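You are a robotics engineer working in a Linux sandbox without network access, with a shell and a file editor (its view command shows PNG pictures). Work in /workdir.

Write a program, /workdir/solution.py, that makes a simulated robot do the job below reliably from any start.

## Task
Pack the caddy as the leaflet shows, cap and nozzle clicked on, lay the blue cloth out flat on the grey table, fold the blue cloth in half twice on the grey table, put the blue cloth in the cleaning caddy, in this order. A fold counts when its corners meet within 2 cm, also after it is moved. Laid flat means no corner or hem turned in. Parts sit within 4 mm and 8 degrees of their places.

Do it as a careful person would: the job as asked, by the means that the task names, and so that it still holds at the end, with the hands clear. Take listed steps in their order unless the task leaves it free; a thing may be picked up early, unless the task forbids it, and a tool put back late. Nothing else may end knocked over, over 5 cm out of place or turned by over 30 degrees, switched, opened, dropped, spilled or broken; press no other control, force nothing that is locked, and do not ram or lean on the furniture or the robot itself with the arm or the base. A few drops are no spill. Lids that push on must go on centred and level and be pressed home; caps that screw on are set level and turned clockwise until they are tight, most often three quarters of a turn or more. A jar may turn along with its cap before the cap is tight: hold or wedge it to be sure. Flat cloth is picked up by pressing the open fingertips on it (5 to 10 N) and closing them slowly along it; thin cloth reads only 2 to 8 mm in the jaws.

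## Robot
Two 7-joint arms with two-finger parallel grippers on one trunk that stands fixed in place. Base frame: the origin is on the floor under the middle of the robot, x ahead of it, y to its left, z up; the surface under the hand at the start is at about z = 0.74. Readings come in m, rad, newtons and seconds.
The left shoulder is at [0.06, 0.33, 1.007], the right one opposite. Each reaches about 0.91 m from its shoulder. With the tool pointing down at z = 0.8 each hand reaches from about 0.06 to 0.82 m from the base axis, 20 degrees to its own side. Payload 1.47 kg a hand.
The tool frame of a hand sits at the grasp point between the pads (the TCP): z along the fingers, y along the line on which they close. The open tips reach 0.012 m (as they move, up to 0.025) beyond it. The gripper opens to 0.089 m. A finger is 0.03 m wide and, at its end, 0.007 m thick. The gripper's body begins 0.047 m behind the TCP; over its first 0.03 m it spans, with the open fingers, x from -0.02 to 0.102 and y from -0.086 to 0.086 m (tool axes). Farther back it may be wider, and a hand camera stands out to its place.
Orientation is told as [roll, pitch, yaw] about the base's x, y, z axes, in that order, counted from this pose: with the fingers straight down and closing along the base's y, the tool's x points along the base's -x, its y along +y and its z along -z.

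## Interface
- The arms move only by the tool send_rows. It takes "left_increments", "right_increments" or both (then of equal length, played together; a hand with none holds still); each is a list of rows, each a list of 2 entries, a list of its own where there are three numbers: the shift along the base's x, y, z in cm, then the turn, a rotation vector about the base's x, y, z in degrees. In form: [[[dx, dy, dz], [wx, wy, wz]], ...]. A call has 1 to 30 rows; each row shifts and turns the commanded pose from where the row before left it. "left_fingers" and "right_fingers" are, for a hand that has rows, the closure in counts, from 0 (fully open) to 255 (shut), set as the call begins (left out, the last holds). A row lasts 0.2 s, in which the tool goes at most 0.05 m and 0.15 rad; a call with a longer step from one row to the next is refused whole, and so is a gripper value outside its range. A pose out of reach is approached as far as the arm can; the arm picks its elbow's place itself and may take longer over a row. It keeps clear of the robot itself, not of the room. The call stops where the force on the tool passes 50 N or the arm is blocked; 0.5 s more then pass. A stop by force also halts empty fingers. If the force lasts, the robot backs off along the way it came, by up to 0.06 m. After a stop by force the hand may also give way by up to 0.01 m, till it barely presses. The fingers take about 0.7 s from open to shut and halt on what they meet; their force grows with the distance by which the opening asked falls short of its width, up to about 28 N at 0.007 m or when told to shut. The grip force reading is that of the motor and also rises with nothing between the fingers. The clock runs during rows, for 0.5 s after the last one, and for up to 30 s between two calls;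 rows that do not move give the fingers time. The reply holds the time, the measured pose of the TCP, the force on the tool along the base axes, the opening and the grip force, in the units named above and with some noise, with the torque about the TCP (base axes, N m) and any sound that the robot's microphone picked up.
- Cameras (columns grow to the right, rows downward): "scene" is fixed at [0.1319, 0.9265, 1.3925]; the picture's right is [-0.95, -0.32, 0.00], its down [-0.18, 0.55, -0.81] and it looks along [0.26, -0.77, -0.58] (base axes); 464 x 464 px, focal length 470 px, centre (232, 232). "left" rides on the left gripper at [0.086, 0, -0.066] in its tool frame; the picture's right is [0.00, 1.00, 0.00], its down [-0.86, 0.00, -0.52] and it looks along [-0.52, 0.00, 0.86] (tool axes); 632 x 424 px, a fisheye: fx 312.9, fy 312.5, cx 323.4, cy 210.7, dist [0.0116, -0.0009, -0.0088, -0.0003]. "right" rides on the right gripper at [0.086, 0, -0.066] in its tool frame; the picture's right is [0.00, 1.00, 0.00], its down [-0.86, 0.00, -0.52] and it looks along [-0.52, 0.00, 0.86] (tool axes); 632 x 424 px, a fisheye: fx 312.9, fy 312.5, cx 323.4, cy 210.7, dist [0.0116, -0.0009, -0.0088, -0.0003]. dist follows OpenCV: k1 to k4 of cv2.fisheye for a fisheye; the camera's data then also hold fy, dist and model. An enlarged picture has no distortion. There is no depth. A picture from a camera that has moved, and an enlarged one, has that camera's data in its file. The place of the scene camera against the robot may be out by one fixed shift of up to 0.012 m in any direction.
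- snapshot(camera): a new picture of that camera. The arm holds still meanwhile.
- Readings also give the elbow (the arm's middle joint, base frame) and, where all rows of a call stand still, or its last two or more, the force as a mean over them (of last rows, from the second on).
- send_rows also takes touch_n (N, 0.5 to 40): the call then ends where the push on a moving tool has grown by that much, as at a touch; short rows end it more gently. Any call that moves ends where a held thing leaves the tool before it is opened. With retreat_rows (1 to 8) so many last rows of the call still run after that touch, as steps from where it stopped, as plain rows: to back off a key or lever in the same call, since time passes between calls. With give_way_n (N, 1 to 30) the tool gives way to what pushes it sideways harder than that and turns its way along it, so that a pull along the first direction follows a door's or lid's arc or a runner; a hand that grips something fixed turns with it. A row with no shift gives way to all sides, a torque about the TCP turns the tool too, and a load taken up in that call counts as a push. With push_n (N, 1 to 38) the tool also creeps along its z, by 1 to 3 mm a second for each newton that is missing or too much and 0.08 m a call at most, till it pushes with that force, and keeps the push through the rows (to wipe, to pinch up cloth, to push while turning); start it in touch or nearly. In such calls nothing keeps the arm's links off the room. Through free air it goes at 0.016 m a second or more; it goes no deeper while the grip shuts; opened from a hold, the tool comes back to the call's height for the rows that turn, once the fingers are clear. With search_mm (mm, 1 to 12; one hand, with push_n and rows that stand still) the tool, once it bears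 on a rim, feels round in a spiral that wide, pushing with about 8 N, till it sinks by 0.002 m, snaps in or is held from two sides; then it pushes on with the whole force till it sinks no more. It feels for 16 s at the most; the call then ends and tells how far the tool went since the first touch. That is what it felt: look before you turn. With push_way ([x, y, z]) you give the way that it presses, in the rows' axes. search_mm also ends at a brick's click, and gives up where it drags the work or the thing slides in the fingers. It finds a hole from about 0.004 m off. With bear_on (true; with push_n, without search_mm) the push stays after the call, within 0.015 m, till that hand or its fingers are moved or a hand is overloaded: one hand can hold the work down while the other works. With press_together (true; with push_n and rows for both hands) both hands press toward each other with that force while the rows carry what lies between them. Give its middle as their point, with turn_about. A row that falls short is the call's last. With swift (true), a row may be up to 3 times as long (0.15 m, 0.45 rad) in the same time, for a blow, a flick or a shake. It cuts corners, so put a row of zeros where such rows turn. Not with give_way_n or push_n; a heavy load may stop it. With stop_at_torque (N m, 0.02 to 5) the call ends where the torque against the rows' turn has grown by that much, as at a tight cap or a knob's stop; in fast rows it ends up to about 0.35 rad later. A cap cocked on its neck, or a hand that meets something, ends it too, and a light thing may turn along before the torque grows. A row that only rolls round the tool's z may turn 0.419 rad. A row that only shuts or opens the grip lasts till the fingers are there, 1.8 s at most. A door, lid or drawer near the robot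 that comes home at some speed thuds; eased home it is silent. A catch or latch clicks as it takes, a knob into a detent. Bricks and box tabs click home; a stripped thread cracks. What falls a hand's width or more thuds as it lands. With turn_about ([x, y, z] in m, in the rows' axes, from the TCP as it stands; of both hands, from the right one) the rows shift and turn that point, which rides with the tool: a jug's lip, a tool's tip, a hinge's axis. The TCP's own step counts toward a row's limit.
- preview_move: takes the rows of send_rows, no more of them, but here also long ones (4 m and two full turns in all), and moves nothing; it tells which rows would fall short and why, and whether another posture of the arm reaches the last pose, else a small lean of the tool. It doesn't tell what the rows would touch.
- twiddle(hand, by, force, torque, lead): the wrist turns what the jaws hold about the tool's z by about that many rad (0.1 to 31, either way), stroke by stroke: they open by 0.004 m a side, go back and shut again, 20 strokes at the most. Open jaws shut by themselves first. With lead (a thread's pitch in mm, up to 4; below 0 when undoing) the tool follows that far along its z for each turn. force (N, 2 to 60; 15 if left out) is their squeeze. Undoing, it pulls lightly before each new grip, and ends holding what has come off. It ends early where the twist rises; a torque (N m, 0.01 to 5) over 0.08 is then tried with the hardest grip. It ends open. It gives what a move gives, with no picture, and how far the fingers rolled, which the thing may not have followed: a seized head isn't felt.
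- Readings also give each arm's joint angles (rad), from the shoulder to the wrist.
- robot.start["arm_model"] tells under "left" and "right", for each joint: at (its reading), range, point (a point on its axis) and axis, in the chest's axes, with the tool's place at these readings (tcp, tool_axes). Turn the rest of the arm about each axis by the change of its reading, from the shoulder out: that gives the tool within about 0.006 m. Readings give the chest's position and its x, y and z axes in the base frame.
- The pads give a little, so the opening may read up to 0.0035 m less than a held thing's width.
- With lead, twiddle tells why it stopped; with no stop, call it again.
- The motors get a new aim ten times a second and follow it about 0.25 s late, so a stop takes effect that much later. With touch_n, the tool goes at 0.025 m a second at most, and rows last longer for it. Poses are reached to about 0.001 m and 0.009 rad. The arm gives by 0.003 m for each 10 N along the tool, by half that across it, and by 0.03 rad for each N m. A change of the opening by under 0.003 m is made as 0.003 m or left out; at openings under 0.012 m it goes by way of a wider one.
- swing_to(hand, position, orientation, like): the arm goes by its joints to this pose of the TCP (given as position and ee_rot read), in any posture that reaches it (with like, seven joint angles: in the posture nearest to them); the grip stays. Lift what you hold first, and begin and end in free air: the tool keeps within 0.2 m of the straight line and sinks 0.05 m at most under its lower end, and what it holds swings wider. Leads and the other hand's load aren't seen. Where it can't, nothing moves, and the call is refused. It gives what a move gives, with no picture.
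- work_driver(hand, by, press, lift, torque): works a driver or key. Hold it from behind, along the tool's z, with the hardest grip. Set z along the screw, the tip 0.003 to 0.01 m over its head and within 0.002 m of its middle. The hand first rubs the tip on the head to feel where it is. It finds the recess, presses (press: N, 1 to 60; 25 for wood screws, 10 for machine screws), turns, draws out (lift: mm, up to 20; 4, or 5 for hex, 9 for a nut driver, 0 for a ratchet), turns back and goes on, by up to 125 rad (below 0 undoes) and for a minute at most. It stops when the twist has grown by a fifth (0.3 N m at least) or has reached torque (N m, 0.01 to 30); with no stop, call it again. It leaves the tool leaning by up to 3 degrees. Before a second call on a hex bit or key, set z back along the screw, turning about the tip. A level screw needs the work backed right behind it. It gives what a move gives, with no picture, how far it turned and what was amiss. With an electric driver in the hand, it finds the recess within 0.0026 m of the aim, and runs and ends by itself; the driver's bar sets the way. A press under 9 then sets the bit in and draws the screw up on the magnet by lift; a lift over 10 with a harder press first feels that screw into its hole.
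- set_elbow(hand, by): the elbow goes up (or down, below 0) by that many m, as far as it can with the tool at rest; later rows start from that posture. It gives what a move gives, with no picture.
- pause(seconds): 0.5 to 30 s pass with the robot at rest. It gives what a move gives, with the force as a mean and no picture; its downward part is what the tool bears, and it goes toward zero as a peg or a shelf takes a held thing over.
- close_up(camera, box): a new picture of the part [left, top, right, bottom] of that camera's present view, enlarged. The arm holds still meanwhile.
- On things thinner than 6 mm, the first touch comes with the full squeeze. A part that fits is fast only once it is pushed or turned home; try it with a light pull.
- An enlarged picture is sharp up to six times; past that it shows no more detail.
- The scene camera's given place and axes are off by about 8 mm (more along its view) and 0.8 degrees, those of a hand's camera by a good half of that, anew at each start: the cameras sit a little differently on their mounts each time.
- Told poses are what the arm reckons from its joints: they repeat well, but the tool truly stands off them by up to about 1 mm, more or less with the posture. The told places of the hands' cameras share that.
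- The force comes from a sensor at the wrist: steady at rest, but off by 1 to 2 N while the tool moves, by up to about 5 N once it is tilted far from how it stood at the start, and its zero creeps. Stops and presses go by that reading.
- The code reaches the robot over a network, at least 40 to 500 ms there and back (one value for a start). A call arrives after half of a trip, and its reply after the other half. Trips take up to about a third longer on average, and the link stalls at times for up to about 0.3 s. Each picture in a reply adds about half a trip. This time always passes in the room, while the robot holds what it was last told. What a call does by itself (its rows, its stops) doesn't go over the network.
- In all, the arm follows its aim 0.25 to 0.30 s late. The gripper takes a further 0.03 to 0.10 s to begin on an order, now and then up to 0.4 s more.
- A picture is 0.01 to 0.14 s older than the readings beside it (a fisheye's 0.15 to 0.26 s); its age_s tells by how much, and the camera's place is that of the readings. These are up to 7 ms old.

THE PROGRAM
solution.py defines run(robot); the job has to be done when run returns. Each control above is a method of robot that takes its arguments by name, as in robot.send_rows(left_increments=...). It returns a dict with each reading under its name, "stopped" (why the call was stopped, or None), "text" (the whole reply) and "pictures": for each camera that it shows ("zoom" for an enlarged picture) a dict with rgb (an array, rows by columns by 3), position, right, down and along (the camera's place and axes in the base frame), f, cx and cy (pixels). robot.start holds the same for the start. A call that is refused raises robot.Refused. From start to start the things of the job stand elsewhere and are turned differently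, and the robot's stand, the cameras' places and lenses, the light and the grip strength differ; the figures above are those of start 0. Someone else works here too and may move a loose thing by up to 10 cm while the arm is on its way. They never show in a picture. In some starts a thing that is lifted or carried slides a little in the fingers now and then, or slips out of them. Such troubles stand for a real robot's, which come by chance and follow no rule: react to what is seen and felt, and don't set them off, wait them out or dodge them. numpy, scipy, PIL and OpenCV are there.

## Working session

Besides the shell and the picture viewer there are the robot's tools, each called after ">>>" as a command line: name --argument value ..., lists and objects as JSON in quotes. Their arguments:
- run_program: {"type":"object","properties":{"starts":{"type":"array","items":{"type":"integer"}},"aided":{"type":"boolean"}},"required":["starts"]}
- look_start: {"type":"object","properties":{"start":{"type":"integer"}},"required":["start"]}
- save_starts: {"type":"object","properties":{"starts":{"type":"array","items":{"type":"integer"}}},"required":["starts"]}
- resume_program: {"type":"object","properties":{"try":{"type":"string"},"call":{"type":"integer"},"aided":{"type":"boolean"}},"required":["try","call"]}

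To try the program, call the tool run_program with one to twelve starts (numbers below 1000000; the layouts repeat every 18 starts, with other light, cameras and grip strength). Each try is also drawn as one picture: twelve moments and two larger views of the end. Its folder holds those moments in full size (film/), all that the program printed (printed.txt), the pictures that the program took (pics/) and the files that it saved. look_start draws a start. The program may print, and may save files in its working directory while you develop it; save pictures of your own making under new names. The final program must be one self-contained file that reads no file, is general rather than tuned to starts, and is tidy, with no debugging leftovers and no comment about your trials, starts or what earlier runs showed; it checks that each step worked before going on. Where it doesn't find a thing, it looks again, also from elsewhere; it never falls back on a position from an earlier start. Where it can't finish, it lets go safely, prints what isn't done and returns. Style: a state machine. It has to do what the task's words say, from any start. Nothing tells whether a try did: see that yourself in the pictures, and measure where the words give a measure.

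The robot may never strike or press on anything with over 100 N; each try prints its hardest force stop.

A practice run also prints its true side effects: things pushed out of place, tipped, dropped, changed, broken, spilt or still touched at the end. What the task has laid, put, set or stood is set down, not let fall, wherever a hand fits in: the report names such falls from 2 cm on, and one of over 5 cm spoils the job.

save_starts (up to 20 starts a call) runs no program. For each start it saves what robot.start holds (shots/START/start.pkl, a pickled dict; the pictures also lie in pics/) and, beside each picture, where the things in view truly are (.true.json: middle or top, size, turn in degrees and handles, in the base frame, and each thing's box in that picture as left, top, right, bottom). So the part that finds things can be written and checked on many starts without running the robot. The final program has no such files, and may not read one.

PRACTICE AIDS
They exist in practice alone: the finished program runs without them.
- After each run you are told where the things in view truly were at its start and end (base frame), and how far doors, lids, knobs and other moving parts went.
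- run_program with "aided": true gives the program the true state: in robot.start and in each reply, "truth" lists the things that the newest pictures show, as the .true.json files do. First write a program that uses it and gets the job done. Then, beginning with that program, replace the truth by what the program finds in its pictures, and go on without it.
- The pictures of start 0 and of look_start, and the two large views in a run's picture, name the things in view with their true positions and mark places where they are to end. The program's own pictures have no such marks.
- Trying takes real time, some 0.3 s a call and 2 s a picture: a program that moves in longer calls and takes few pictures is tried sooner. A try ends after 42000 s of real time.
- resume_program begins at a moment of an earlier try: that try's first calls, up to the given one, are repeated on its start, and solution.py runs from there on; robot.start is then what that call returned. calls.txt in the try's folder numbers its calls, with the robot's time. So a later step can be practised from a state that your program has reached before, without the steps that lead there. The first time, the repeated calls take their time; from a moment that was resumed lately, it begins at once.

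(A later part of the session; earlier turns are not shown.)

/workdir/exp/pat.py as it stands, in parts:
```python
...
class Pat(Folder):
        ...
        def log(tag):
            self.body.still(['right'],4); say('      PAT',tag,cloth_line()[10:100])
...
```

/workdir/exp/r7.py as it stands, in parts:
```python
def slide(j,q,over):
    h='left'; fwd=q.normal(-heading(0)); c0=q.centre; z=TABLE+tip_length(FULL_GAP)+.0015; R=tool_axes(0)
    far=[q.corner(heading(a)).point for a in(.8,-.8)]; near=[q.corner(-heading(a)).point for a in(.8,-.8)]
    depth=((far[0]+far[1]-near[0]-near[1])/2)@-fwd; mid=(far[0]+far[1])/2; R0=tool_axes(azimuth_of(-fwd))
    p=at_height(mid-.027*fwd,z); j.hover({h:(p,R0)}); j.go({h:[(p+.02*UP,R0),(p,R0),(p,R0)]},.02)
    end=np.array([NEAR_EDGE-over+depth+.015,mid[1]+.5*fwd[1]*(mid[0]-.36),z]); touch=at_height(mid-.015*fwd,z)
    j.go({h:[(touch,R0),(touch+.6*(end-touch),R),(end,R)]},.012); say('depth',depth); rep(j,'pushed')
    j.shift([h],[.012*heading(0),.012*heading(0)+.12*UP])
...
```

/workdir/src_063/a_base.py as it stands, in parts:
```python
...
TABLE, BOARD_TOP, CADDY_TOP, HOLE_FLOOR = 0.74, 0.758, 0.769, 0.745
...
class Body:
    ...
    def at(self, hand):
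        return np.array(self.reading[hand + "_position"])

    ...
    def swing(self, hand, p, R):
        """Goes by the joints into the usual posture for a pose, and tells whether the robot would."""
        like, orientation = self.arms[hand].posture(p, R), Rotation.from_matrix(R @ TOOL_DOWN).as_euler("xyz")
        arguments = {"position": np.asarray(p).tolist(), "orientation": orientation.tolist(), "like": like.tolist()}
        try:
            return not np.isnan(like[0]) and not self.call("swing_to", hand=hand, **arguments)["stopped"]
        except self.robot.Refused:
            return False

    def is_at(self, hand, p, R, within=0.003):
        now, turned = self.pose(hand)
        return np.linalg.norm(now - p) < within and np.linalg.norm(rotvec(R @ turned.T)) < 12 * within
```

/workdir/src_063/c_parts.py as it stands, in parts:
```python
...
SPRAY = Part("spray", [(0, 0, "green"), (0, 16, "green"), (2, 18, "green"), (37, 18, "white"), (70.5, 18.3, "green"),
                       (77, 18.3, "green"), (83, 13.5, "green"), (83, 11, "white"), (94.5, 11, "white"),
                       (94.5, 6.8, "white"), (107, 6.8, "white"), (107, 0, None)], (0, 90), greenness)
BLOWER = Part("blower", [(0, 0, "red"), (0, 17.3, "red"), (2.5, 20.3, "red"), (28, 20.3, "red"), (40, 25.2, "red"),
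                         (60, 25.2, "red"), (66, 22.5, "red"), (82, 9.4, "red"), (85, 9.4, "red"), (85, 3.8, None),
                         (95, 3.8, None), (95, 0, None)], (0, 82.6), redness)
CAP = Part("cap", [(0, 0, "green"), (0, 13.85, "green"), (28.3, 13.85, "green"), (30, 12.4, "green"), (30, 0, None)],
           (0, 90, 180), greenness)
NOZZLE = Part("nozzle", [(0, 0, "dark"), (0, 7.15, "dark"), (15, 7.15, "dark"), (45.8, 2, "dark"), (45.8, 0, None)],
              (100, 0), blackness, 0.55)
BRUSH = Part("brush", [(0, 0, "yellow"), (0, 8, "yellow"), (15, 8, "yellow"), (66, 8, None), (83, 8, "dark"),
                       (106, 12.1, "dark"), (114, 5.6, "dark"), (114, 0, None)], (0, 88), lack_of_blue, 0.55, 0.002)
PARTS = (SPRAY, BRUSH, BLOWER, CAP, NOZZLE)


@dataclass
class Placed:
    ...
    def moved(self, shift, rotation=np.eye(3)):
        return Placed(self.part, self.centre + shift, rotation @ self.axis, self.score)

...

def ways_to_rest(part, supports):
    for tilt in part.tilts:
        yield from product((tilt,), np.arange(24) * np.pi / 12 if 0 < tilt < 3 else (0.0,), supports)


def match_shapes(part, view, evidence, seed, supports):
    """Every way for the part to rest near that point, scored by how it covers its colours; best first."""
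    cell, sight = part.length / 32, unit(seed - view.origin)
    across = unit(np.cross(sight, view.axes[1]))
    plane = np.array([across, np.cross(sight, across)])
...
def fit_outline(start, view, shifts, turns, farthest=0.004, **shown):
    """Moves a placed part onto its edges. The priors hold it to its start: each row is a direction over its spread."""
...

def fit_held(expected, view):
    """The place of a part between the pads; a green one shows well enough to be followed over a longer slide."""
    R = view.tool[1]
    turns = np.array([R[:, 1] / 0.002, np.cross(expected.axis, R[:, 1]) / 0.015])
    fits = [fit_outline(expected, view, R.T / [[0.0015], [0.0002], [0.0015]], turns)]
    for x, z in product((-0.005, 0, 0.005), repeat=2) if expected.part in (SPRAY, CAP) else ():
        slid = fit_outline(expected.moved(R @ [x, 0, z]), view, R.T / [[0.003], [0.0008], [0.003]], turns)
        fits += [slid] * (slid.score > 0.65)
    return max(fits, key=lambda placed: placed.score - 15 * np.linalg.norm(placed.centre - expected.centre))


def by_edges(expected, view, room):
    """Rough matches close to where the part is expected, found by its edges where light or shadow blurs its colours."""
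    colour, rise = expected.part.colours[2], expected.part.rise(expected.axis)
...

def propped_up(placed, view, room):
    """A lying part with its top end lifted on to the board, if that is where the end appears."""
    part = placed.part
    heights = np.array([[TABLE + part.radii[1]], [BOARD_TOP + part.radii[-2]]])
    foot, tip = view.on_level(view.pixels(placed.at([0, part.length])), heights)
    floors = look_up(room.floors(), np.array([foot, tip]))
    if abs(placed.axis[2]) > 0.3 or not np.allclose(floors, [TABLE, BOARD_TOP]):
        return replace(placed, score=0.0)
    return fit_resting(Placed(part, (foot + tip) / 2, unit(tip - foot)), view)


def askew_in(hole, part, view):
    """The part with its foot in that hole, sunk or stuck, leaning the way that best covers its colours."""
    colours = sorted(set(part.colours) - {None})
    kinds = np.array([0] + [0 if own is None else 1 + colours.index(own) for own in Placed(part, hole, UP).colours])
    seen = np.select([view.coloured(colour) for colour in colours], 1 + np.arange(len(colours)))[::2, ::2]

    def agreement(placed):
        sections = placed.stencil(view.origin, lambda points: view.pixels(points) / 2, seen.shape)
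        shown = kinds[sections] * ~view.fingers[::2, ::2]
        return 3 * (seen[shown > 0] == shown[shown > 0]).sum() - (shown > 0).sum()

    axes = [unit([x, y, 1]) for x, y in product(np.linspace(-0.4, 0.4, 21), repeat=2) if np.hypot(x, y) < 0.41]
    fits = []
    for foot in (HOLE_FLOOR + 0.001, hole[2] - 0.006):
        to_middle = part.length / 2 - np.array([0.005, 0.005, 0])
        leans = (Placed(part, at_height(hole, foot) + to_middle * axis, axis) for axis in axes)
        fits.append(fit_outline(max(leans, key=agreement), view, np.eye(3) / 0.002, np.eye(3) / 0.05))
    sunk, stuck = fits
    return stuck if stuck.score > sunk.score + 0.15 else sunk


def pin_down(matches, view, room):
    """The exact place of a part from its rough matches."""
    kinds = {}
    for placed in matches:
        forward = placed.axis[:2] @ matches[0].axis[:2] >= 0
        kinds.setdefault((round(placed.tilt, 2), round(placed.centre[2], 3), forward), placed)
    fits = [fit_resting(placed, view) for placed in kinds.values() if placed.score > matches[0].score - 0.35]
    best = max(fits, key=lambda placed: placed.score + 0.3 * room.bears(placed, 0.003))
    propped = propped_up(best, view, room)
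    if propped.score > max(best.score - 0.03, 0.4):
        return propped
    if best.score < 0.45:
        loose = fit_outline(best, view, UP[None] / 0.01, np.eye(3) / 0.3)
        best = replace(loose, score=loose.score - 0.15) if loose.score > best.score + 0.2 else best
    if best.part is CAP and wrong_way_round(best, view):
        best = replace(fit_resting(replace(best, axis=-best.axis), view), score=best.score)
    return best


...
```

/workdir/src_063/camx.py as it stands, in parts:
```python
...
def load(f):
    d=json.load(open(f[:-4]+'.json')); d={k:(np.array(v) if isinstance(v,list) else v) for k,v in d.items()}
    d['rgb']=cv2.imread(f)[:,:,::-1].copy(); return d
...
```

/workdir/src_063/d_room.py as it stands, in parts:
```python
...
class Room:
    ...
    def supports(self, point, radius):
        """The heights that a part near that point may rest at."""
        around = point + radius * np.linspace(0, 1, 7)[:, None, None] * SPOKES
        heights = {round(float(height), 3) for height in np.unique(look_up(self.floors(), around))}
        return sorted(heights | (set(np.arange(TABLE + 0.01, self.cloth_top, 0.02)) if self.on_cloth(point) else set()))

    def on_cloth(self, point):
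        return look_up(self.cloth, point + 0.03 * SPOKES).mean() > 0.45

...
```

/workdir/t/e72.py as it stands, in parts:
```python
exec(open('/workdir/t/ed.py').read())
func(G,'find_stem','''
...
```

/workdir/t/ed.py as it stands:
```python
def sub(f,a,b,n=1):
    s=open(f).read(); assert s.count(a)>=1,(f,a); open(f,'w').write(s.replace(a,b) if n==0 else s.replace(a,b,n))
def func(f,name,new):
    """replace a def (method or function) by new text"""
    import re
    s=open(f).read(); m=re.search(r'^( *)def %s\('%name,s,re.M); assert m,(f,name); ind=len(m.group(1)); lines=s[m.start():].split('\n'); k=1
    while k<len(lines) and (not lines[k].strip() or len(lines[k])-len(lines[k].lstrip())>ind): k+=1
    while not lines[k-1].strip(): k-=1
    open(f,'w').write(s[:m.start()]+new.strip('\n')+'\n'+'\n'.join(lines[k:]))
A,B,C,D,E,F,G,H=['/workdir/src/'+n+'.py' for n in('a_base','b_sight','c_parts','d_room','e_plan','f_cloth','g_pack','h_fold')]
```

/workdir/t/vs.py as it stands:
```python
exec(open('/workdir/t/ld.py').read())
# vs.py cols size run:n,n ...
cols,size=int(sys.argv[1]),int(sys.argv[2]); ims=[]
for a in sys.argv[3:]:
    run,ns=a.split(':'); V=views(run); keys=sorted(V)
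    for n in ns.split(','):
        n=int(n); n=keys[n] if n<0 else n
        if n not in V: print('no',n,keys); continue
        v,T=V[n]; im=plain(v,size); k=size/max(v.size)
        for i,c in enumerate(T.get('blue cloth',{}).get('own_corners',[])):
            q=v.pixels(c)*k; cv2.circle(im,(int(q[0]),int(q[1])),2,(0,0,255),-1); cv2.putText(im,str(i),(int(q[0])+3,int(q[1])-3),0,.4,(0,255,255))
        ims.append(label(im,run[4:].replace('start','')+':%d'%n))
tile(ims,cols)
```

```bash
cd /workdir; cat > /tmp/e.py <<'EOF'
exec(open('/workdir/t/ed.py').read())
func(C,'fit_held','''
def fit_held(expected, view):
    """The place of a part between the pads; a green one shows well enough to be followed over a longer slide."""
    R = view.tool[1]
    turns = np.array([R[:, 1] / 0.002, np.cross(expected.axis, R[:, 1]) / 0.015])
    near = fit_outline(expected, view, R.T / [[0.0015], [0.0002], [0.0015]], turns)
    if near.score > 0.45 or expected.part not in (SPRAY, CAP):
        return near
    slid = [fit_outline(expected.moved(R @ [x, 0, z]), view, R.T / [[0.003], [0.0008], [0.003]], turns)
            for x, z in product((-0.005, 0, 0.005), repeat=2)]
    best = max(slid, key=lambda placed: placed.score - 15 * np.linalg.norm(placed.centre - expected.centre))
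    return best if best.score > 0.65 else near
''')
func(C,'ways_to_rest','''
def ways_to_rest(part, supports):
    """Tilts, azimuths and heights; at the board's edge the nozzle may also lie with its tip propped up on it."""
    azimuths = np.arange(24) * np.pi / 12
    for tilt in part.tilts:
        yield from product((tilt,), azimuths if 0 < tilt < 3 else (0.0,), supports)
    if part is NOZZLE and TABLE in supports and BOARD_TOP in supports:
        yield from product((PROPPED,), azimuths, (TABLE,))
''')
s=open(C).read()
i=s.index('def propped_up'); j=s.index('def askew_in'); s=s[:i]+s[j:]; open(C,'w').write(s)
sub(C,'''    propped = propped_up(best, view, room)
    if propped.score > max(best.score - 0.03, 0.4):
        return propped
    if best.score < 0.45:''','''    if best.score < max(best.part.fair_fit, 0.45):''')
sub(C,"PARTS = (SPRAY, BRUSH, BLOWER, CAP, NOZZLE)\n","PARTS = (SPRAY, BRUSH, BLOWER, CAP, NOZZLE)\nPROPPED = np.radians(72)\n")
sub(D,'''            return False
        return self.on_cloth(weight)''','''            return False
        if placed.part is NOZZLE and abs(placed.tilt - PROPPED) < 0.05:
            return all(height in self.supports(placed.at(end), within)
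                       for end, height in ((0, TABLE), (NOZZLE.length, BOARD_TOP)))
        return self.on_cloth(weight)''')
EOF
python3 /tmp/e.py; sed -i "s/b=T.get('wooden board') or.*/b=T.get('parts board')/" t/nr.py; time python3 t/nr.py src_063 | tail -30;  time python3 t/nr.py src | tail -30
```

```text
059_start142 101 100 (0.54, [2.0, 1.0, -0.0], 99)
059_start142 103 100 (0.49, [2.0, 6.0, -18.0], 99)
059_start142 105 100 (0.51, [2.0, 6.0, -18.0], 99)
059_start142 107 100 (0.52, [2.0, 1.0, -0.0], 99)
059_start142 109 100 (0.49, [2.0, 6.0, -18.0], 99)
059_start142 111 100 (0.54, [2.0, 1.0, -0.0], 99)
059_start142 113 100 (0.53, [2.0, 1.0, -0.0], 99)
059_start142 115 100 (0.51, [2.0, 6.0, -18.0], 99)
059_start142 117 100 (0.53, [2.0, 1.0, -0.0], 99)
059_start143 119 100 (0.74, [-10.0, -0.0, -9.0], 102)
061_start117 92 72 (0.3, [0.0, -1.0, 9.0], 0)
061_start135 94 72 (0.6, [1.0, 1.0, -8.0], 100)
061_start139 56 100 (0.36, [2.0, 1.0, -0.0], 100)
061_start139 58 100 (0.36, [1.0, 1.0, -0.0], 100)
061_start139 60 100 (0.36, [1.0, 1.0, -0.0], 100)
061_start139 62 100 (0.36, [1.0, 1.0, -0.0], 100)
061_start139 64 100 (0.36, [-4.0, -6.0, 17.0], 0)
061_start139 66 100 (0.32, [1.0, 1.0, -0.0], 99)
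061_start139 68 100 (0.36, [1.0, 1.0, -0.0], 100)
061_start139 70 100 (0.36, [1.0, 1.0, -0.0], 100)
061_start139 72 100 (0.32, [1.0, 1.0, -0.0], 99)
061_start139 74 100 (0.36, [1.0, 1.0, -0.0], 100)
062_start147 94 100 (0.33, [12.0, 28.0, 18.0], 100)
062_start152 117 100 (0.56, [5.0, -14.0, 17.0], 0)
062_start156 101 100 (0.6, [3.0, 0.0, 18.0], 99)
063_start164 123 100 (0.28, [-0.0, -4.0, -0.0], 100)
063_start168 132 100 (0.52, [-5.0, -2.0, -0.0], 99)
063_start168 195 100 (0.74, [-4.0, -1.0, -0.0], 99)
063_start171 90 72 (0.29, [-2.0, 6.0, -8.0], 100)
063_start171 95 72 (0.5, [2.0, -4.0, -5.0], 88)
Still running in the background as job /tmp/bash_jobs.1000/664fd4622216 (pid 17038).
real	5m27.945s
user	9m59.624s
sys	0m18.702s
```

```bash
cd /workdir; python3 t/cs.py 063; for s in 165 170; do grep -E "SECOND_FOLD|quad|square|holds|PUSH_TO" runs/063_start$s/log.txt | tail -9 | cut -c1-230; done
```

```text
063_160 . D . T L330 sk8 F1[-11 30 1|9 -4 -2] U F2? U u1.7/1.9 L132 . T . . T L172 . T L327 sk1 F1[0 9 2|3 4 2] F1[1 16 15|2 3 2] g4.8/4.8 F2(23,24)
063_161 . T L319 sk9 F1[2 2 -3|4 -10 -2] g7.9/6.8 F2(5,15) END(6,10)
063_162 . T L245 sk17 F1[10 2 0|8 -5 -2] g6.6/3.1 F2(16,21) F2(16,18) END(14,15)
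063_163 . D . D . T L322 sk3 F1[7 -3 0|5 -2 -2] g7.1/5.9 F2(11,15) END(13,15)
063_164 !F !F !F !F !F . T L267 sk11 F1[5 5 0|3 -8 -2] g6.8/6.0 F2(12,18) END(9,13)
063_165 . T L253 . T L319 sk5 F1[5 -8 -5|5 -9 -2] g7.1/13.2 F2?
063_166 . T L217 . T L299 sk1 F1[3 -3 -1|0 2 -2] g7.2/14.0 F2(8,9) END(18,21)
063_167 . T L316 sk10 F1[8 0 -1|5 -4 -2] g8.0/13.2 F2(16,26) F2(7,14) END(9,14)
063_168 . . T L237 sk22 F1[7 4 -1|6 -14 -3] g6.4/4.8 F2(23,24) F2(23,24) F2(24,24) F2(24,24) F2(23,24) F2(23,24) F2(23,24)
063_169 . T L321 sk12 F1[9 1 -1|4 -7 -2] g7.6/7.3 F2(9,14) END(5,11)
063_170 . . T L312 sk14 F1[4 1 -1|7 -1 -1] g8.5/12.7 F2?
063_171 . T L321 sk12 F1[4 2 -1|5 -6 -2] g9.9/5.4 F2(9,18) END(10,13)
#197 t=411 real=665 SECOND_FOLD gaps 88.8 88.8 apart 483 open 0.52 top 19 MISS 10 10 [ 5 -8 -5] [ 5 -9 -2]
      holds [('l', 7.1, 0.7664), ('r', 13.2, 0.7658)]
#204 t=425 real=701 CLOSE_SECOND_FOLD gaps 7.1 13.2 apart 126 open 0.47 top 23 MISS 5 17 [ 5 -2 -1] [ -1  -1 -17]
      square C0[-10  -5] s-1.73 blunt 9 90 MISS 6 127 [ 6 -3 -1] [ 62  76 -82] #206
#209 t=433 real=738 CHECK_SECOND_FOLD gaps 30.4 30.4 apart 246 open 0.27 top 39 MISS 7 136 [ 7 -1 -1] [115  74  -2]
      quad len [184 181 183 179] dents [1 3 5 2] tips [3 5 6 3] ['--', '--', 'C1[-3 -7]', '--'] #212
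#212 t=439 real=745 PUSH_TO_EDGE gaps 88.8 88.3 apart 506 open 0.27 top 39 MISS 7 136 [ 7 -1 -1] [115  74  -2]
      holds [('r', 3.2, 0.8379)]
      holds [('r', 3.2, 1.1495)]
#223 t=504 real=686 SECOND_FOLD gaps 88.7 88.5 apart 381 open 0.51 top 8 MISS 4 7 [ 4  1 -1] [ 7 -1 -1]
      holds [('l', 8.5, 0.7666), ('r', 12.7, 0.7671)]
#230 t=518 real=724 CLOSE_SECOND_FOLD gaps 8.5 12.7 apart 126 open 0.47 top 22 MISS 4 16 [ 4  1 -1] [ -2  -1 -16]
      square C0[-4  3] s-0.09 blunt 3 89 MISS 4 119 [ 4  1 -1] [ 73  56 -76] #232
#235 t=526 real=765 CHECK_SECOND_FOLD gaps 29.5 29.5 apart 247 open 0.27 top 35 MISS 5 122 [ 4  3 -2] [118  33   8]
      quad len [182 176 184 178] dents [0 2 0 2] tips [3 2 3 1] ['--', '--', 'C0[-6 -1]', '--'] #238
#238 t=532 real=772 PUSH_TO_EDGE gaps 88.7 88.5 apart 402 open 0.27 top 35 MISS 5 122 [ 4  3 -2] [118  33   8]
      holds [('r', 3.5, 0.8376)]
      holds [('r', 3.2, 1.1496)]
```

```bash
cd /workdir; python3 - <<'EOF'
import pickle,numpy as np
A={r[:2]:r for r in pickle.load(open('/tmp/nr_src_063.pkl','rb'))}; B={r[:2]:r for r in pickle.load(open('/tmp/nr_src.pkl','rb'))}
def k(r): return 'none' if r[3] is None or r[3][0]<=.55 else 'wrong' if np.linalg.norm(r[3][1])>4 or abs(r[3][2]-r[2])>8 else 'ok'
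import collections
print(collections.Counter((k(A[x]),k(B[x])) for x in A))
for x in A:
    if k(B[x])!='ok' and not (k(A[x])=='none'==k(B[x])): print(x,A[x][2],A[x][3],B[x][3])
print(collections.Counter(x[0] for x in A if k(B[x])=='none'))
EOF
python3 t/vs.py 4 400 063_start165:206,211 063_start170:232,237 063_start166:-6,-5 063_start167:-9,-8
```

```text
Counter({('ok', 'ok'): 220, ('none', 'none'): 24, ('none', 'ok'): 9, ('none', 'wrong'): 5, ('wrong', 'ok'): 3, ('wrong', 'wrong'): 3, ('wrong', 'none'): 1})
('059_start142', 103) 100 (0.49, [2.0, 6.0, -18.0], 99) (0.74, [2.0, 4.0, -9.0], 105)
('059_start142', 105) 100 (0.51, [2.0, 6.0, -18.0], 99) (0.74, [2.0, 4.0, -9.0], 104)
('059_start142', 109) 100 (0.49, [2.0, 6.0, -18.0], 99) (0.72, [2.0, 4.0, -9.0], 105)
('059_start142', 115) 100 (0.51, [2.0, 6.0, -18.0], 99) (0.72, [2.0, 4.0, -9.0], 104)
('059_start143', 119) 100 (0.74, [-10.0, -0.0, -9.0], 102) (0.74, [-10.0, -0.0, -9.0], 102)
('062_start152', 117) 100 (0.56, [5.0, -14.0, 17.0], 0) (0.56, [5.0, -14.0, 17.0], 0)
('062_start156', 101) 100 (0.6, [3.0, 0.0, 18.0], 99) (0.35, [31.0, -1.0, 8.0], 71)
('063_start168', 132) 100 (0.52, [-5.0, -2.0, -0.0], 99) (0.85, [-2.0, -1.0, -5.0], 100)
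('063_start168', 195) 100 (0.74, [-4.0, -1.0, -0.0], 99) (0.74, [-4.0, -1.0, -0.0], 99)
Counter({'061_start139': 10, '059_start138': 2, '045_start48': 1, '045_start52': 1, '045_start53': 1, '047_start57': 1, '048_start84': 1, '049_start21': 1, '049_start49': 1, '055_start117': 1, '055_start120': 1, '055_start121': 1, '062_start147': 1, '062_start156': 1, '063_start164': 1})
```

View /workdir/v/a.png

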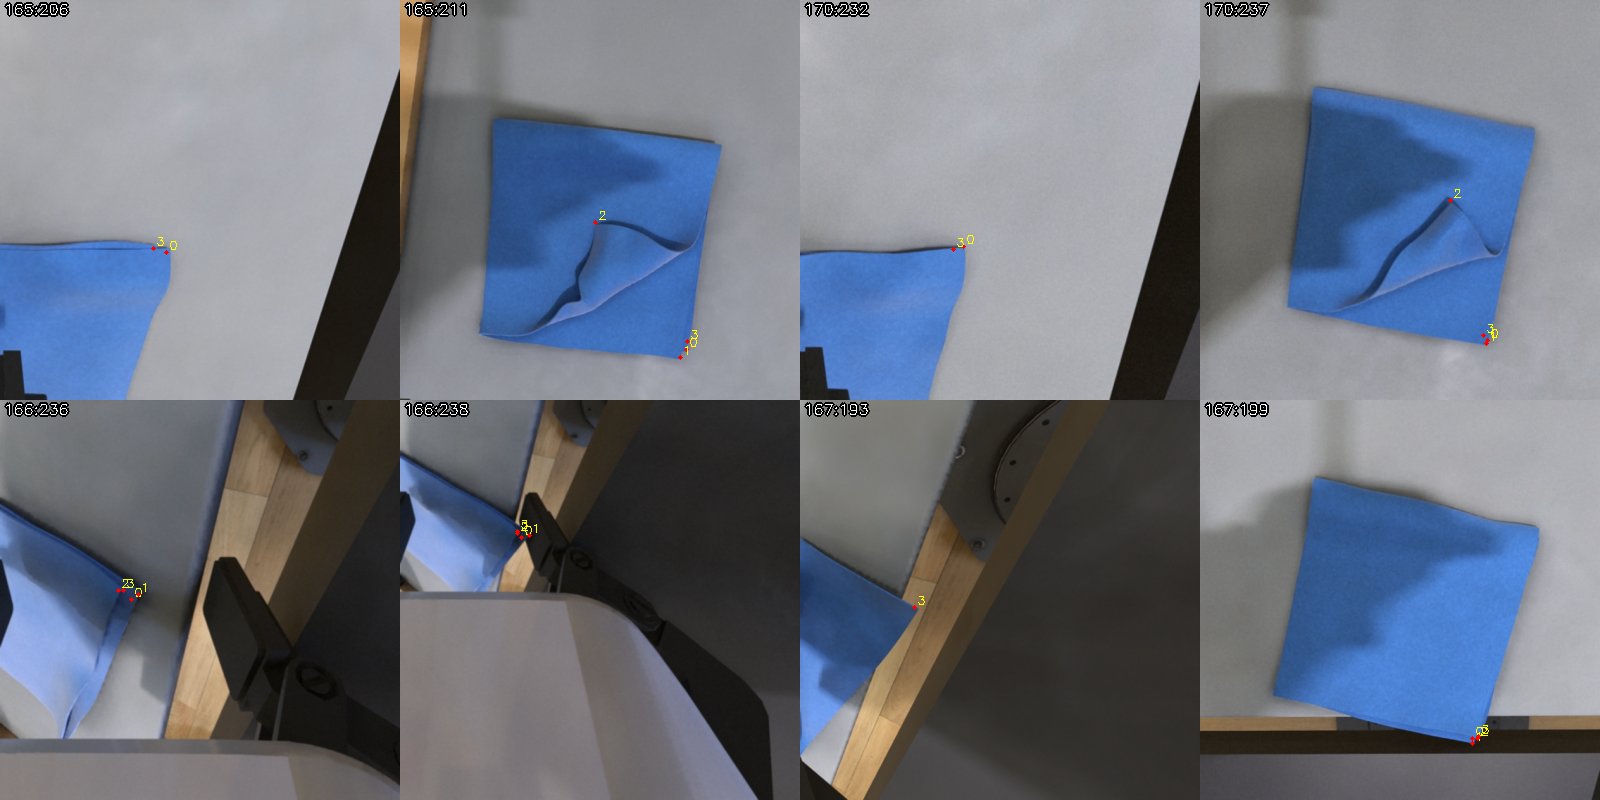

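```bash
cd /workdir; for r in 047 048 049 050 051 053 054 055 057 058 059 060; do python3 t/cs.py $r; done | cut -c1-150 | grep -v "^[0-9_]* *$" | awk '{print}' | tail -110
```

```text
047_54 . T L250 F1[9 3 0|9 -5 -2] g7.2/6.8 F2(13,19) F2(13,19) . T !F . . T . D . T
047_55 . D . D . T L321 F1[7 0 -1|3 -4 -2] g7.6/6.5 F2(12,15) END(17,19)
047_57 . T L251 . T L185 . T L265 . T L278
047_58 . T . T L318 F1[8 1 -1|4 -4 -2] g7.6/8.4 F2(16,22) END(14,20)
047_59 . T L313 F1[7 2 -1|2 -4 -2] g7.6/7.6 F2(13,17) END(13,14)
047_61 . T L320 F1[4 1 -1|3 -7 -2] g7.2/8.7 F2(11,15) END(13,14)
047_62 . . T L309 . D . T L321 . D . D
047_63 . T L319 F1[3 1 -1|5 -5 -2] g7.0/5.2 F2(8,16) END(8,17)
047_64 . T L318 F1[6 0 0|3 -4 -2] g7.0/9.6 F2(12,14) END(10,16)
047_67 . T L324 F1[0 1 -2|3 -4 -2] g6.5/7.7 F2(14,19) END(15,15)
047_68 . T L310 F1[3 -1 -1|7 -2 -2] g8.1/13.3 F2(26,31) F2(22,27) F2(20,25) F2(20,27) END(19,21)
047_69 . T L310 F1[5 5 0|1 -2 -2] g8.0/6.7 F2(10,18) END(16,18)
048_72 . T L253 F1[7 3 0|8 -17 -3] g7.0/1.5 F2(14,14) END(14,15)
048_73 . D . D . T L313 F1[6 2 0|3 -4 -2] g6.7/6.7 F2(7,13) F2(7,13) F2(6,13) END(7,11)
048_74 . T L267 F1[3 7 0|2 -7 -2] g9.7/5.9 F2(10,18) END(10,17)
048_75 . T L251 . T L198 . T L342 . T L320 F1[0 7 1|-8 -14 0] g12.2/10.9 F2? END?
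048_77 . T L316 F1[10 1 -1|4 -6 -2] g7.6/8.0 F2(10,14) END(13,14)
048_78 . T L236 . T L319 F1[5 2 2|-18 -23 0] g5.2/10.7 F2(42,46)
048_80 . . T L311 F1[5 1 -1|5 0 -2] g7.9/6.3 F2(6,13) END(13,15)
048_82 . T L315 F1[5 1 -3|4 -5 -2] g6.9/7.6 F2(7,11) END(9,14)
048_84 . T L247 F1[6 -1 -1|3 -6 -2] g7.0/7.4 F2(6,12) END(8,15)
048_86 . T L304 F1[7 -3 -5|7 -1 -1] g7.0/4.5 F2(8,17) END(11,17)
048_88 . D . T L327 F1[3 1 -1|3 -4 -2] g9.6/7.8 F2(7,14) END(9,14)
048_89 . T L320 F1[-1 17 3|7 -3 -2] g7.3/8.3 F2(21,22) END(13,19)
049_21 . T L251 . T L317 sk1 F1[4 2 -1|1 -1 -2] g7.3/7.3 F2(8,13) END(11,15)
049_22 . T L215 . T L305 sk9 F1[2 2 -1|3 1 0] g7.5/11.7 F2(7,12) END(8,13)
049_24 . T L237 . T L315 . T L316 . T L319 . T L324 . T L324 . T
049_25 . T L317 . T . T L323 sk8 F1[6 0 -1|7 -4 -2] g7.7/12.7 F2(9,13) END(4,13)
049_29 . T L249 . T . T . T . T . T L272 sk15S F1[2 2 1|-7 5 0] g12.9/5.3 F2(24,28) END(18,26)
049_31 . T L317 . T L318 sk4 F1[12 2 -8|5 0 -1] g8.0/7.2 F2(13,19) END(9,15)
049_33 !F . T L313 . T L320 sk5 F1[4 -3 -1|-1 -8 -2] g8.0/6.7 F2(7,15) END(5,15)
049_39 . T L248 . T L314 sk12 F1[13 -2 -1|1 -5 -2] g6.9/7.1 F2(13,22) END(13,16)
049_43 . T L322 . T . T L322 sk5S F1[2 7 1|0 -9 -2] g6.5/8.4 F2(8,13) END(5,11)
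049_49 . T L322 . T L318 sk4S F1[2 2 -1|11 0 -1] g7.3/7.3 F2(7,18) END(8,16)
049_56 . T L267 . T L323 sk5S F1[3 -2 -1|0 -10 -3] g7.6/6.1 F2(6,15) END(13,16)
049_65 . T L250 . T L323 sk8S F1[4 2 -1|5 -6 -2] g7.0/11.8 F2(8,15) END(8,16)
050_24 . T L314
051_24 . T L236
051_42 . T L250
051_6 . T L238 . T L317
051_60 . T L244 . T L322
051_78 . T L235 . T L349 LOST . T L218 . T L229 . T L312
051_96 . T L248
055_101 . T L252 F1[8 3 -1|6 -4 -2] g8.5/7.9 F2(11,20) END(20,23)
055_112 . T L216 . T L315 F1[-12 2 0|-7 4 1] g8.1/5.6 F2(13,20) END(10,12)
055_113 . T L316 F1[11 -1 -1|5 -3 -2] g8.0/8.4 F2(10,14) END(12,14)
055_114 . T L244 F1[6 3 0|7 -6 -2] g7.7/13.6 F2(8,14) END(9,18)
055_115 . T L308 F1[7 2 -3|2 -3 -2] g7.6/8.0 F2(7,13) END(14,17)
055_116 . . T L327 . T L321 F1[4 0 -1|-1 -1 -1] g7.9/6.4 F2(5,11) END(15,19)
055_117 . T L318 F1[3 0 -2|6 -6 -2] g7.2/10.3 F2(7,13) END(5,14)
055_118 . T . T . T L247 . T L320 F1[5 -2 -1|6 -4 -2] g7.7/13.2 F2(16,20) F2(15,17) END(17,18)
055_119 . T L253 F1[8 3 0|9 -5 -2] g7.1/6.0 F2(13,18) F2(8,14) END(4,6)
055_120 . T L237 . T L320 F1[3 -3 -1|3 -3 -2] g8.6/8.2 F2(14,17) END(9,16)
055_121 . T L326 F1[-5 12 -1|6 -3 -2] g6.6/7.4 F2(12,17) END(10,14)
055_122 . T L350 LOST . T L179 . T L236 . T L194 . T L303 F1[0 1 2|1 0 2] g6.1/3.8 F2(28,29)
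059_123 . T L305 . T L307 F1[3 -1 -1|2 -2 -2] g7.5/6.1 F2(6,16) END(9,13)
059_131 . T L317 F1[-1 15 3|3 -6 -2] g8.1/7.5 F2(19,21) END(14,17)
059_135 . T L320 F1[5 -2 -1|8 -6 -2] g8.4/6.8 F2(14,21) END(10,14)
059_137 . T L245 F1[8 5 0|6 -4 -2] g7.7/13.3 F2(10,14) END(10,17)
059_138 . T L246 . T L295 . T L318 F1[5 0 -1|1 -2 -2] g5.8/7.2 F2(24,25)
059_140 . T L328 F1[6 -2 -6|2 -2 -3] g4.9/4.2 F2(28,28) . T . T . T . T L236 . T
059_142 . D . D . T L327 F1[2 1 -1|4 -7 -2] g9.1/6.5 F2(5,14) END(4,13)
059_143 . T L318 F1[5 1 -1|1 -7 -2] g6.7/8.5 F2(8,14) END(7,12)
059_144 . T L250 F1[8 3 0|10 -7 -2] g7.3/3.9 F2(12,19) END(10,18)
```

```bash
cd /workdir; cat > t/f2.py <<'EOF'
import re,glob,sys,json
import numpy as np
for f in sorted(glob.glob('runs/0[456]*/log.txt')):
    g=None; pin=None
    for l in open(f):
        l=re.sub(r'\s+',' ',l).strip()
        m=re.match(r'#(\d+) t=\d+ real=\d+ ([A-Z_]+) gaps (\S+) (\S+) apart (\d+)(.*)',l)
        if not m: continue
        n,r=m.group(2),m.group(6)
        if n=='SECOND_FOLD': f1=(re.search(r'MISS \d+ \d+ (.*)',r) or [0,''])[1]
        if n=='CLOSE_SECOND_FOLD': g=m.group(3,4); pin=(re.search(r'MISS \d+ \d+ .*\] (\[.*)',r) or [0,''])[1]
        if n=='PUSH_TO_EDGE' and g:
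            s=re.search(r'xy (\d+) 3d (\d+) (\[\[.*\]\])',r)
            if s and (int(s[1])>=int(sys.argv[1]) or int(s[2])>=int(sys.argv[2])): print(f[5:-8].replace('_start','_'),'#'+m[1],g,'F1',f1,'pin',pin,s[1],s[2],s[3].replace(', ',' '))
            g=None
EOF
python3 t/f2.py 16 21
```

```text
045_40 #224 ('7.1', '4.8') F1 [5 9 2] [-10 -14 0] pin [ -4 -13 33] 23 31 [[-5 -6 0] [0 3 2] [-7 -6 5] [13 8 23]]
045_50 #188 ('8.0', '4.8') F1 [ 4 -3 -9] [ 6 -3 -2] pin [ -3 -6 -33] 14 22 [[-4 -4 2] [1 7 10] [3 4 20] [1 -7 0]]
047_58 #212 ('7.6', '8.4') F1 [ 8 1 -1] [ 4 -4 -2] pin [ -2 -2 -14] 16 22 [[-6 5 2] [-3 -3 7] [6 -6 18] [3 6 0]]
047_68 #183 ('8.1', '13.3') F1 [ 3 -1 -1] [ 7 -2 -2] pin [ -2 -1 -22] 26 31 [[-8 1 2] [-5 -1 6] [18 -1 20] [-4 0 0]]
048_78 #247 ('5.2', '10.7') F1 [5 2 2] [-18 -23 0] pin [-10 -25 3] 42 46 [[-6 1 0] [-3 4 2] [-4 -22 3] [12 18 23]]
048_89 #162 ('7.3', '8.3') F1 [-1 17 3] [ 7 -3 -2] pin [ -2 -5 -17] 21 22 [[2 -5 0] [-2 -4 3] [1 -6 9] [-1 15 0]]
049_29 #248 ('12.9', '5.3') F1 [2 2 1] [-7 5 0] pin [-7 5 0] 24 28 [[2 1 25] [0 -1 0] [-10 -9 1] [7 8 17]]
049_39 #186 ('6.9', '7.1') F1 [13 -2 -1] [ 1 -5 -2] pin [-1 -5 -6] 13 22 [[-4 2 8] [-4 1 18] [0 -4 19] [9 0 0]]
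055_118 #261 ('7.7', '13.2') F1 [ 5 -2 -1] [ 6 -4 -2] pin [ -3 -2 -19] 16 20 [[-1 -5 1] [-8 5 4] [3 4 19] [6 -4 0]]
055_122 #284 ('6.1', '3.8') F1 [0 1 2] [1 0 2] pin [ 1 -1 33] 28 29 [[-4 -4 0] [-5 -2 1] [-9 7 7] [18 -2 15]]
059_131 #186 ('8.1', '7.5') F1 [-1 15 3] [ 3 -6 -2] pin [ 0 -5 -5] 19 21 [[-2 -1 0] [1 -5 9] [3 -6 9] [-1 13 0]]
059_135 #182 ('8.4', '6.8') F1 [ 5 -2 -1] [ 8 -6 -2] pin [ -1 -7 -30] 14 21 [[1 -3 1] [-4 5 7] [-2 3 18] [7 -4 0]]
059_138 #220 ('5.8', '7.2') F1 [ 5 0 -1] [ 1 -2 -2] pin [ 1 5 -5] 24 25 [[2 -6 2] [1 -3 6] [-7 15 7] [6 -6 0]]
062_152 #245 ('8.1', '6.7') F1 [23 17 0] [ 0 -2 -2] pin [-1 -3 -5] 30 30 [[-7 -4 0] [-7 -5 3] [-4 -4 5] [18 12 0]]
062_40 #322 ('6.7', '3.2') F1 [14 5 1] [ 6 -11 1] pin [ 6 -11 0] 14 23 [[-3 -7 3] [-2 3 1] [8 -3 0] [-1 7 19]]
063_160 #337 ('4.8', '4.8') F1 [ 1 16 15] [2 3 2] pin [2 2 2] 23 24 [[3 0 23] [0 -8 0] [2 -8 2] [-6 14 8]]
063_162 #186 ('6.6', '3.1') F1 [10 2 0] [ 8 -5 -2] pin [ -2 -7 -32] 16 21 [[-1 -5 1] [-5 5 4] [-5 2 15] [10 -2 0]]
063_167 #177 ('8.0', '13.2') F1 [ 8 0 -1] [ 5 -4 -2] pin [ -2 -2 -14] 16 26 [[-4 -2 2] [-8 2 6] [9 2 25] [4 -1 0]]
063_168 #257 ('6.4', '4.8') F1 [ 7 4 -1] [ 6 -14 -3] pin [ 4 -1 -4] 23 24 [[-9 -4 1] [13 5 6] [-3 1 3] [-1 0 0]]
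```

```bash
cd /workdir; python3 t/cs.py 062 | cut -c1-220; cat exp/pat.py | head -40; cat exp/uf.py
```

```text
062_114 . T L237 sk21 F1[7 1 0|9 -6 -2] F1[7 1 0|1 -7 -6] g7.9/4.0 F2(16,22) U u6.4/2.9 L131 . T L288 sk0 F1[11 -2 -7|-1 -3 -2] g7.9/6.8 F2(9,16) END(18,19)
062_122 . T L317 sk11 F1[5 0 -2|6 -4 -2] g6.7/3.5 F2(10,16) U F2(9,11) END(11,15)
062_138 . . T L236 . T L320 sk9 F1[4 -3 -1|3 0 -2] g6.5/6.1 F2(5,14) U F2(10,11) F2(11,11) END(9,19)
062_140 . T L350 LOST . D . D . D . T L262 . T . T . T
062_145 . D . D . T L322 sk3 F1[5 -5 0|7 -4 -2] F1[5 -5 0|3 -5 -2] g8.4/6.7 F2(15,18) U u0.9/6.1 L348 LOST . . . . . .
062_147 . T L245 sk12 F1[6 0 -1|5 -2 -2] g8.1/6.8 F2(10,17) U F2(12,13) END(10,12)
062_149 . T L318 sk13 F1[8 -1 -1|6 -3 -2] F1[9 -1 -1|5 -3 -2] g8.0/13.2 F2(23,28) U u2.4/7.2 L130 . . . . . . . .
062_152 . . T L310 sk12 F1[23 17 0|2 -2 -2] F1[23 17 0|0 -2 -2] g8.1/6.7 F2(28,30) U F2(30,30) END(4,9)
062_154 . T L317 sk8 F1[5 -3 -1|6 -5 -1] g8.2/11.9 F2(8,14) U F2(9,9) END(8,17)
062_156 . T L243 sk18 F1[6 -1 -2|7 -4 -2] g8.5/5.4 F2(14,17) U u6.5/6.1 L128 . . . . . . . .
062_159 . T L309 sk8 F1[2 11 4|5 -5 -2] g6.8/3.2 F2(12,16) U F2(11,12) END(6,15)
062_40 . T L217 . T L304 sk3 F1[3 1 -1|-1 -4 -2] g7.1/8.4 F2(8,15) U u1.7/7.6 L128 LOST . T . T L227 . T L291 sk4 F1[14 5 1|6 -11 1] g6.7/3.2 F2(14,23) END(18,21)
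CLOTHLIM[:]=[7,420]
wrap(ClothPlanner,'side_to_lift',lambda s,r,q,*a:say('      lift side %d skew %d'%(np.degrees(azimuth_of(r)),1000*q.skew(r))))
class Pat(Folder):
    def check_stowed(self):
        nxt=super().check_stowed()
        route,way=self.planner().stowing(); R=route[-1][1]
        caddy=self.room.slabs[CADDY]; tray=caddy.place(CADDY.pockets[0].mean(0))
        o=Outline(self.cameras.look("right", tray + 0.17 * SPOKES, 0.0), HOLE_FLOOR + 0.012)
        c=o.points[(o.points@way).argmax()]
        say('      PAT corner',cerr(Corner(c,0,0)))
        R0=tool_axes(azimuth_of(way)+np.pi/2); arm=self.body.arms['right']
        if arm.slack(arm.posture(at_height(c,.78),R0))>.1 and arm.slack(arm.posture(at_height(c,.85),R0))>.1: R=R0
        def pose(d,z,gap=0):
            low=min((tip_length(gap)*R[:,2]+s*.015*R[:,0])[2] for s in(1,-1))
            return at_height(c-d*way-tip_length(gap)*R[:,2],z-low),R
        def log(tag):
            self.body.still(['right'],4); say('      PAT',tag,cloth_line()[10:100])
        log('start tilt%d'%np.degrees(angle(R[:,2],-UP)))
        self.travel({'right':pose(.03,.82)},gaps={'right':0})
        def press(d,z=.7545):
            self.go({'right':[pose(d,.785)]},.03); self.go({'right':[pose(d,z)]*3},.008); f=self.body.force('right')[2]; self.go({'right':[pose(d,.80)]},.015); log('press%d z%.4f F%.1f'%(1000*d,z,f))
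        def wipe(d,e,z=.7555):
            self.go({'right':[pose(d,.785)]},.03); self.go({'right':[pose(d,z),pose(e,z)]},.008); f=self.body.force('right')[2]; self.go({'right':[pose(e,.80)]},.015); log('wipe%d z%.4f F%.1f'%(1000*d,z,f))
        todo=[lambda:press(.022),lambda:wipe(.06,.008),lambda:press(.055)]
        for k in range(3): todo[(k+START)%3]()
        press(.03,.7505); wipe(.04,.012,.7525)
        return nxt
def experiment(robot):
    j=Pat(robot); drive2(j,j.look_round)
CLOTHLIM[:]=[7,520]
wrap(ClothPlanner,'side_to_lift',lambda s,r,q,*a:say('      lift side %d skew %d'%(np.degrees(azimuth_of(r)),1000*q.skew(r))))
UNFOLD_FORCE=2.5 if START%2==0 else 4.5
if START in (145,149,114,152): DOUBLE_PLEAT=0.02
class Forced(Folder):
    def check_second_fold(self):
        global DOUBLE_PLEAT
        nxt=super().check_second_fold(); DOUBLE_PLEAT=0.0062
        if nxt==self.push_to_edge and not self.attempts['unfold the cloth']: return self.unfold
        return nxt
def experiment(robot):
    j=Forced(robot); drive2(j,j.look_round)
```

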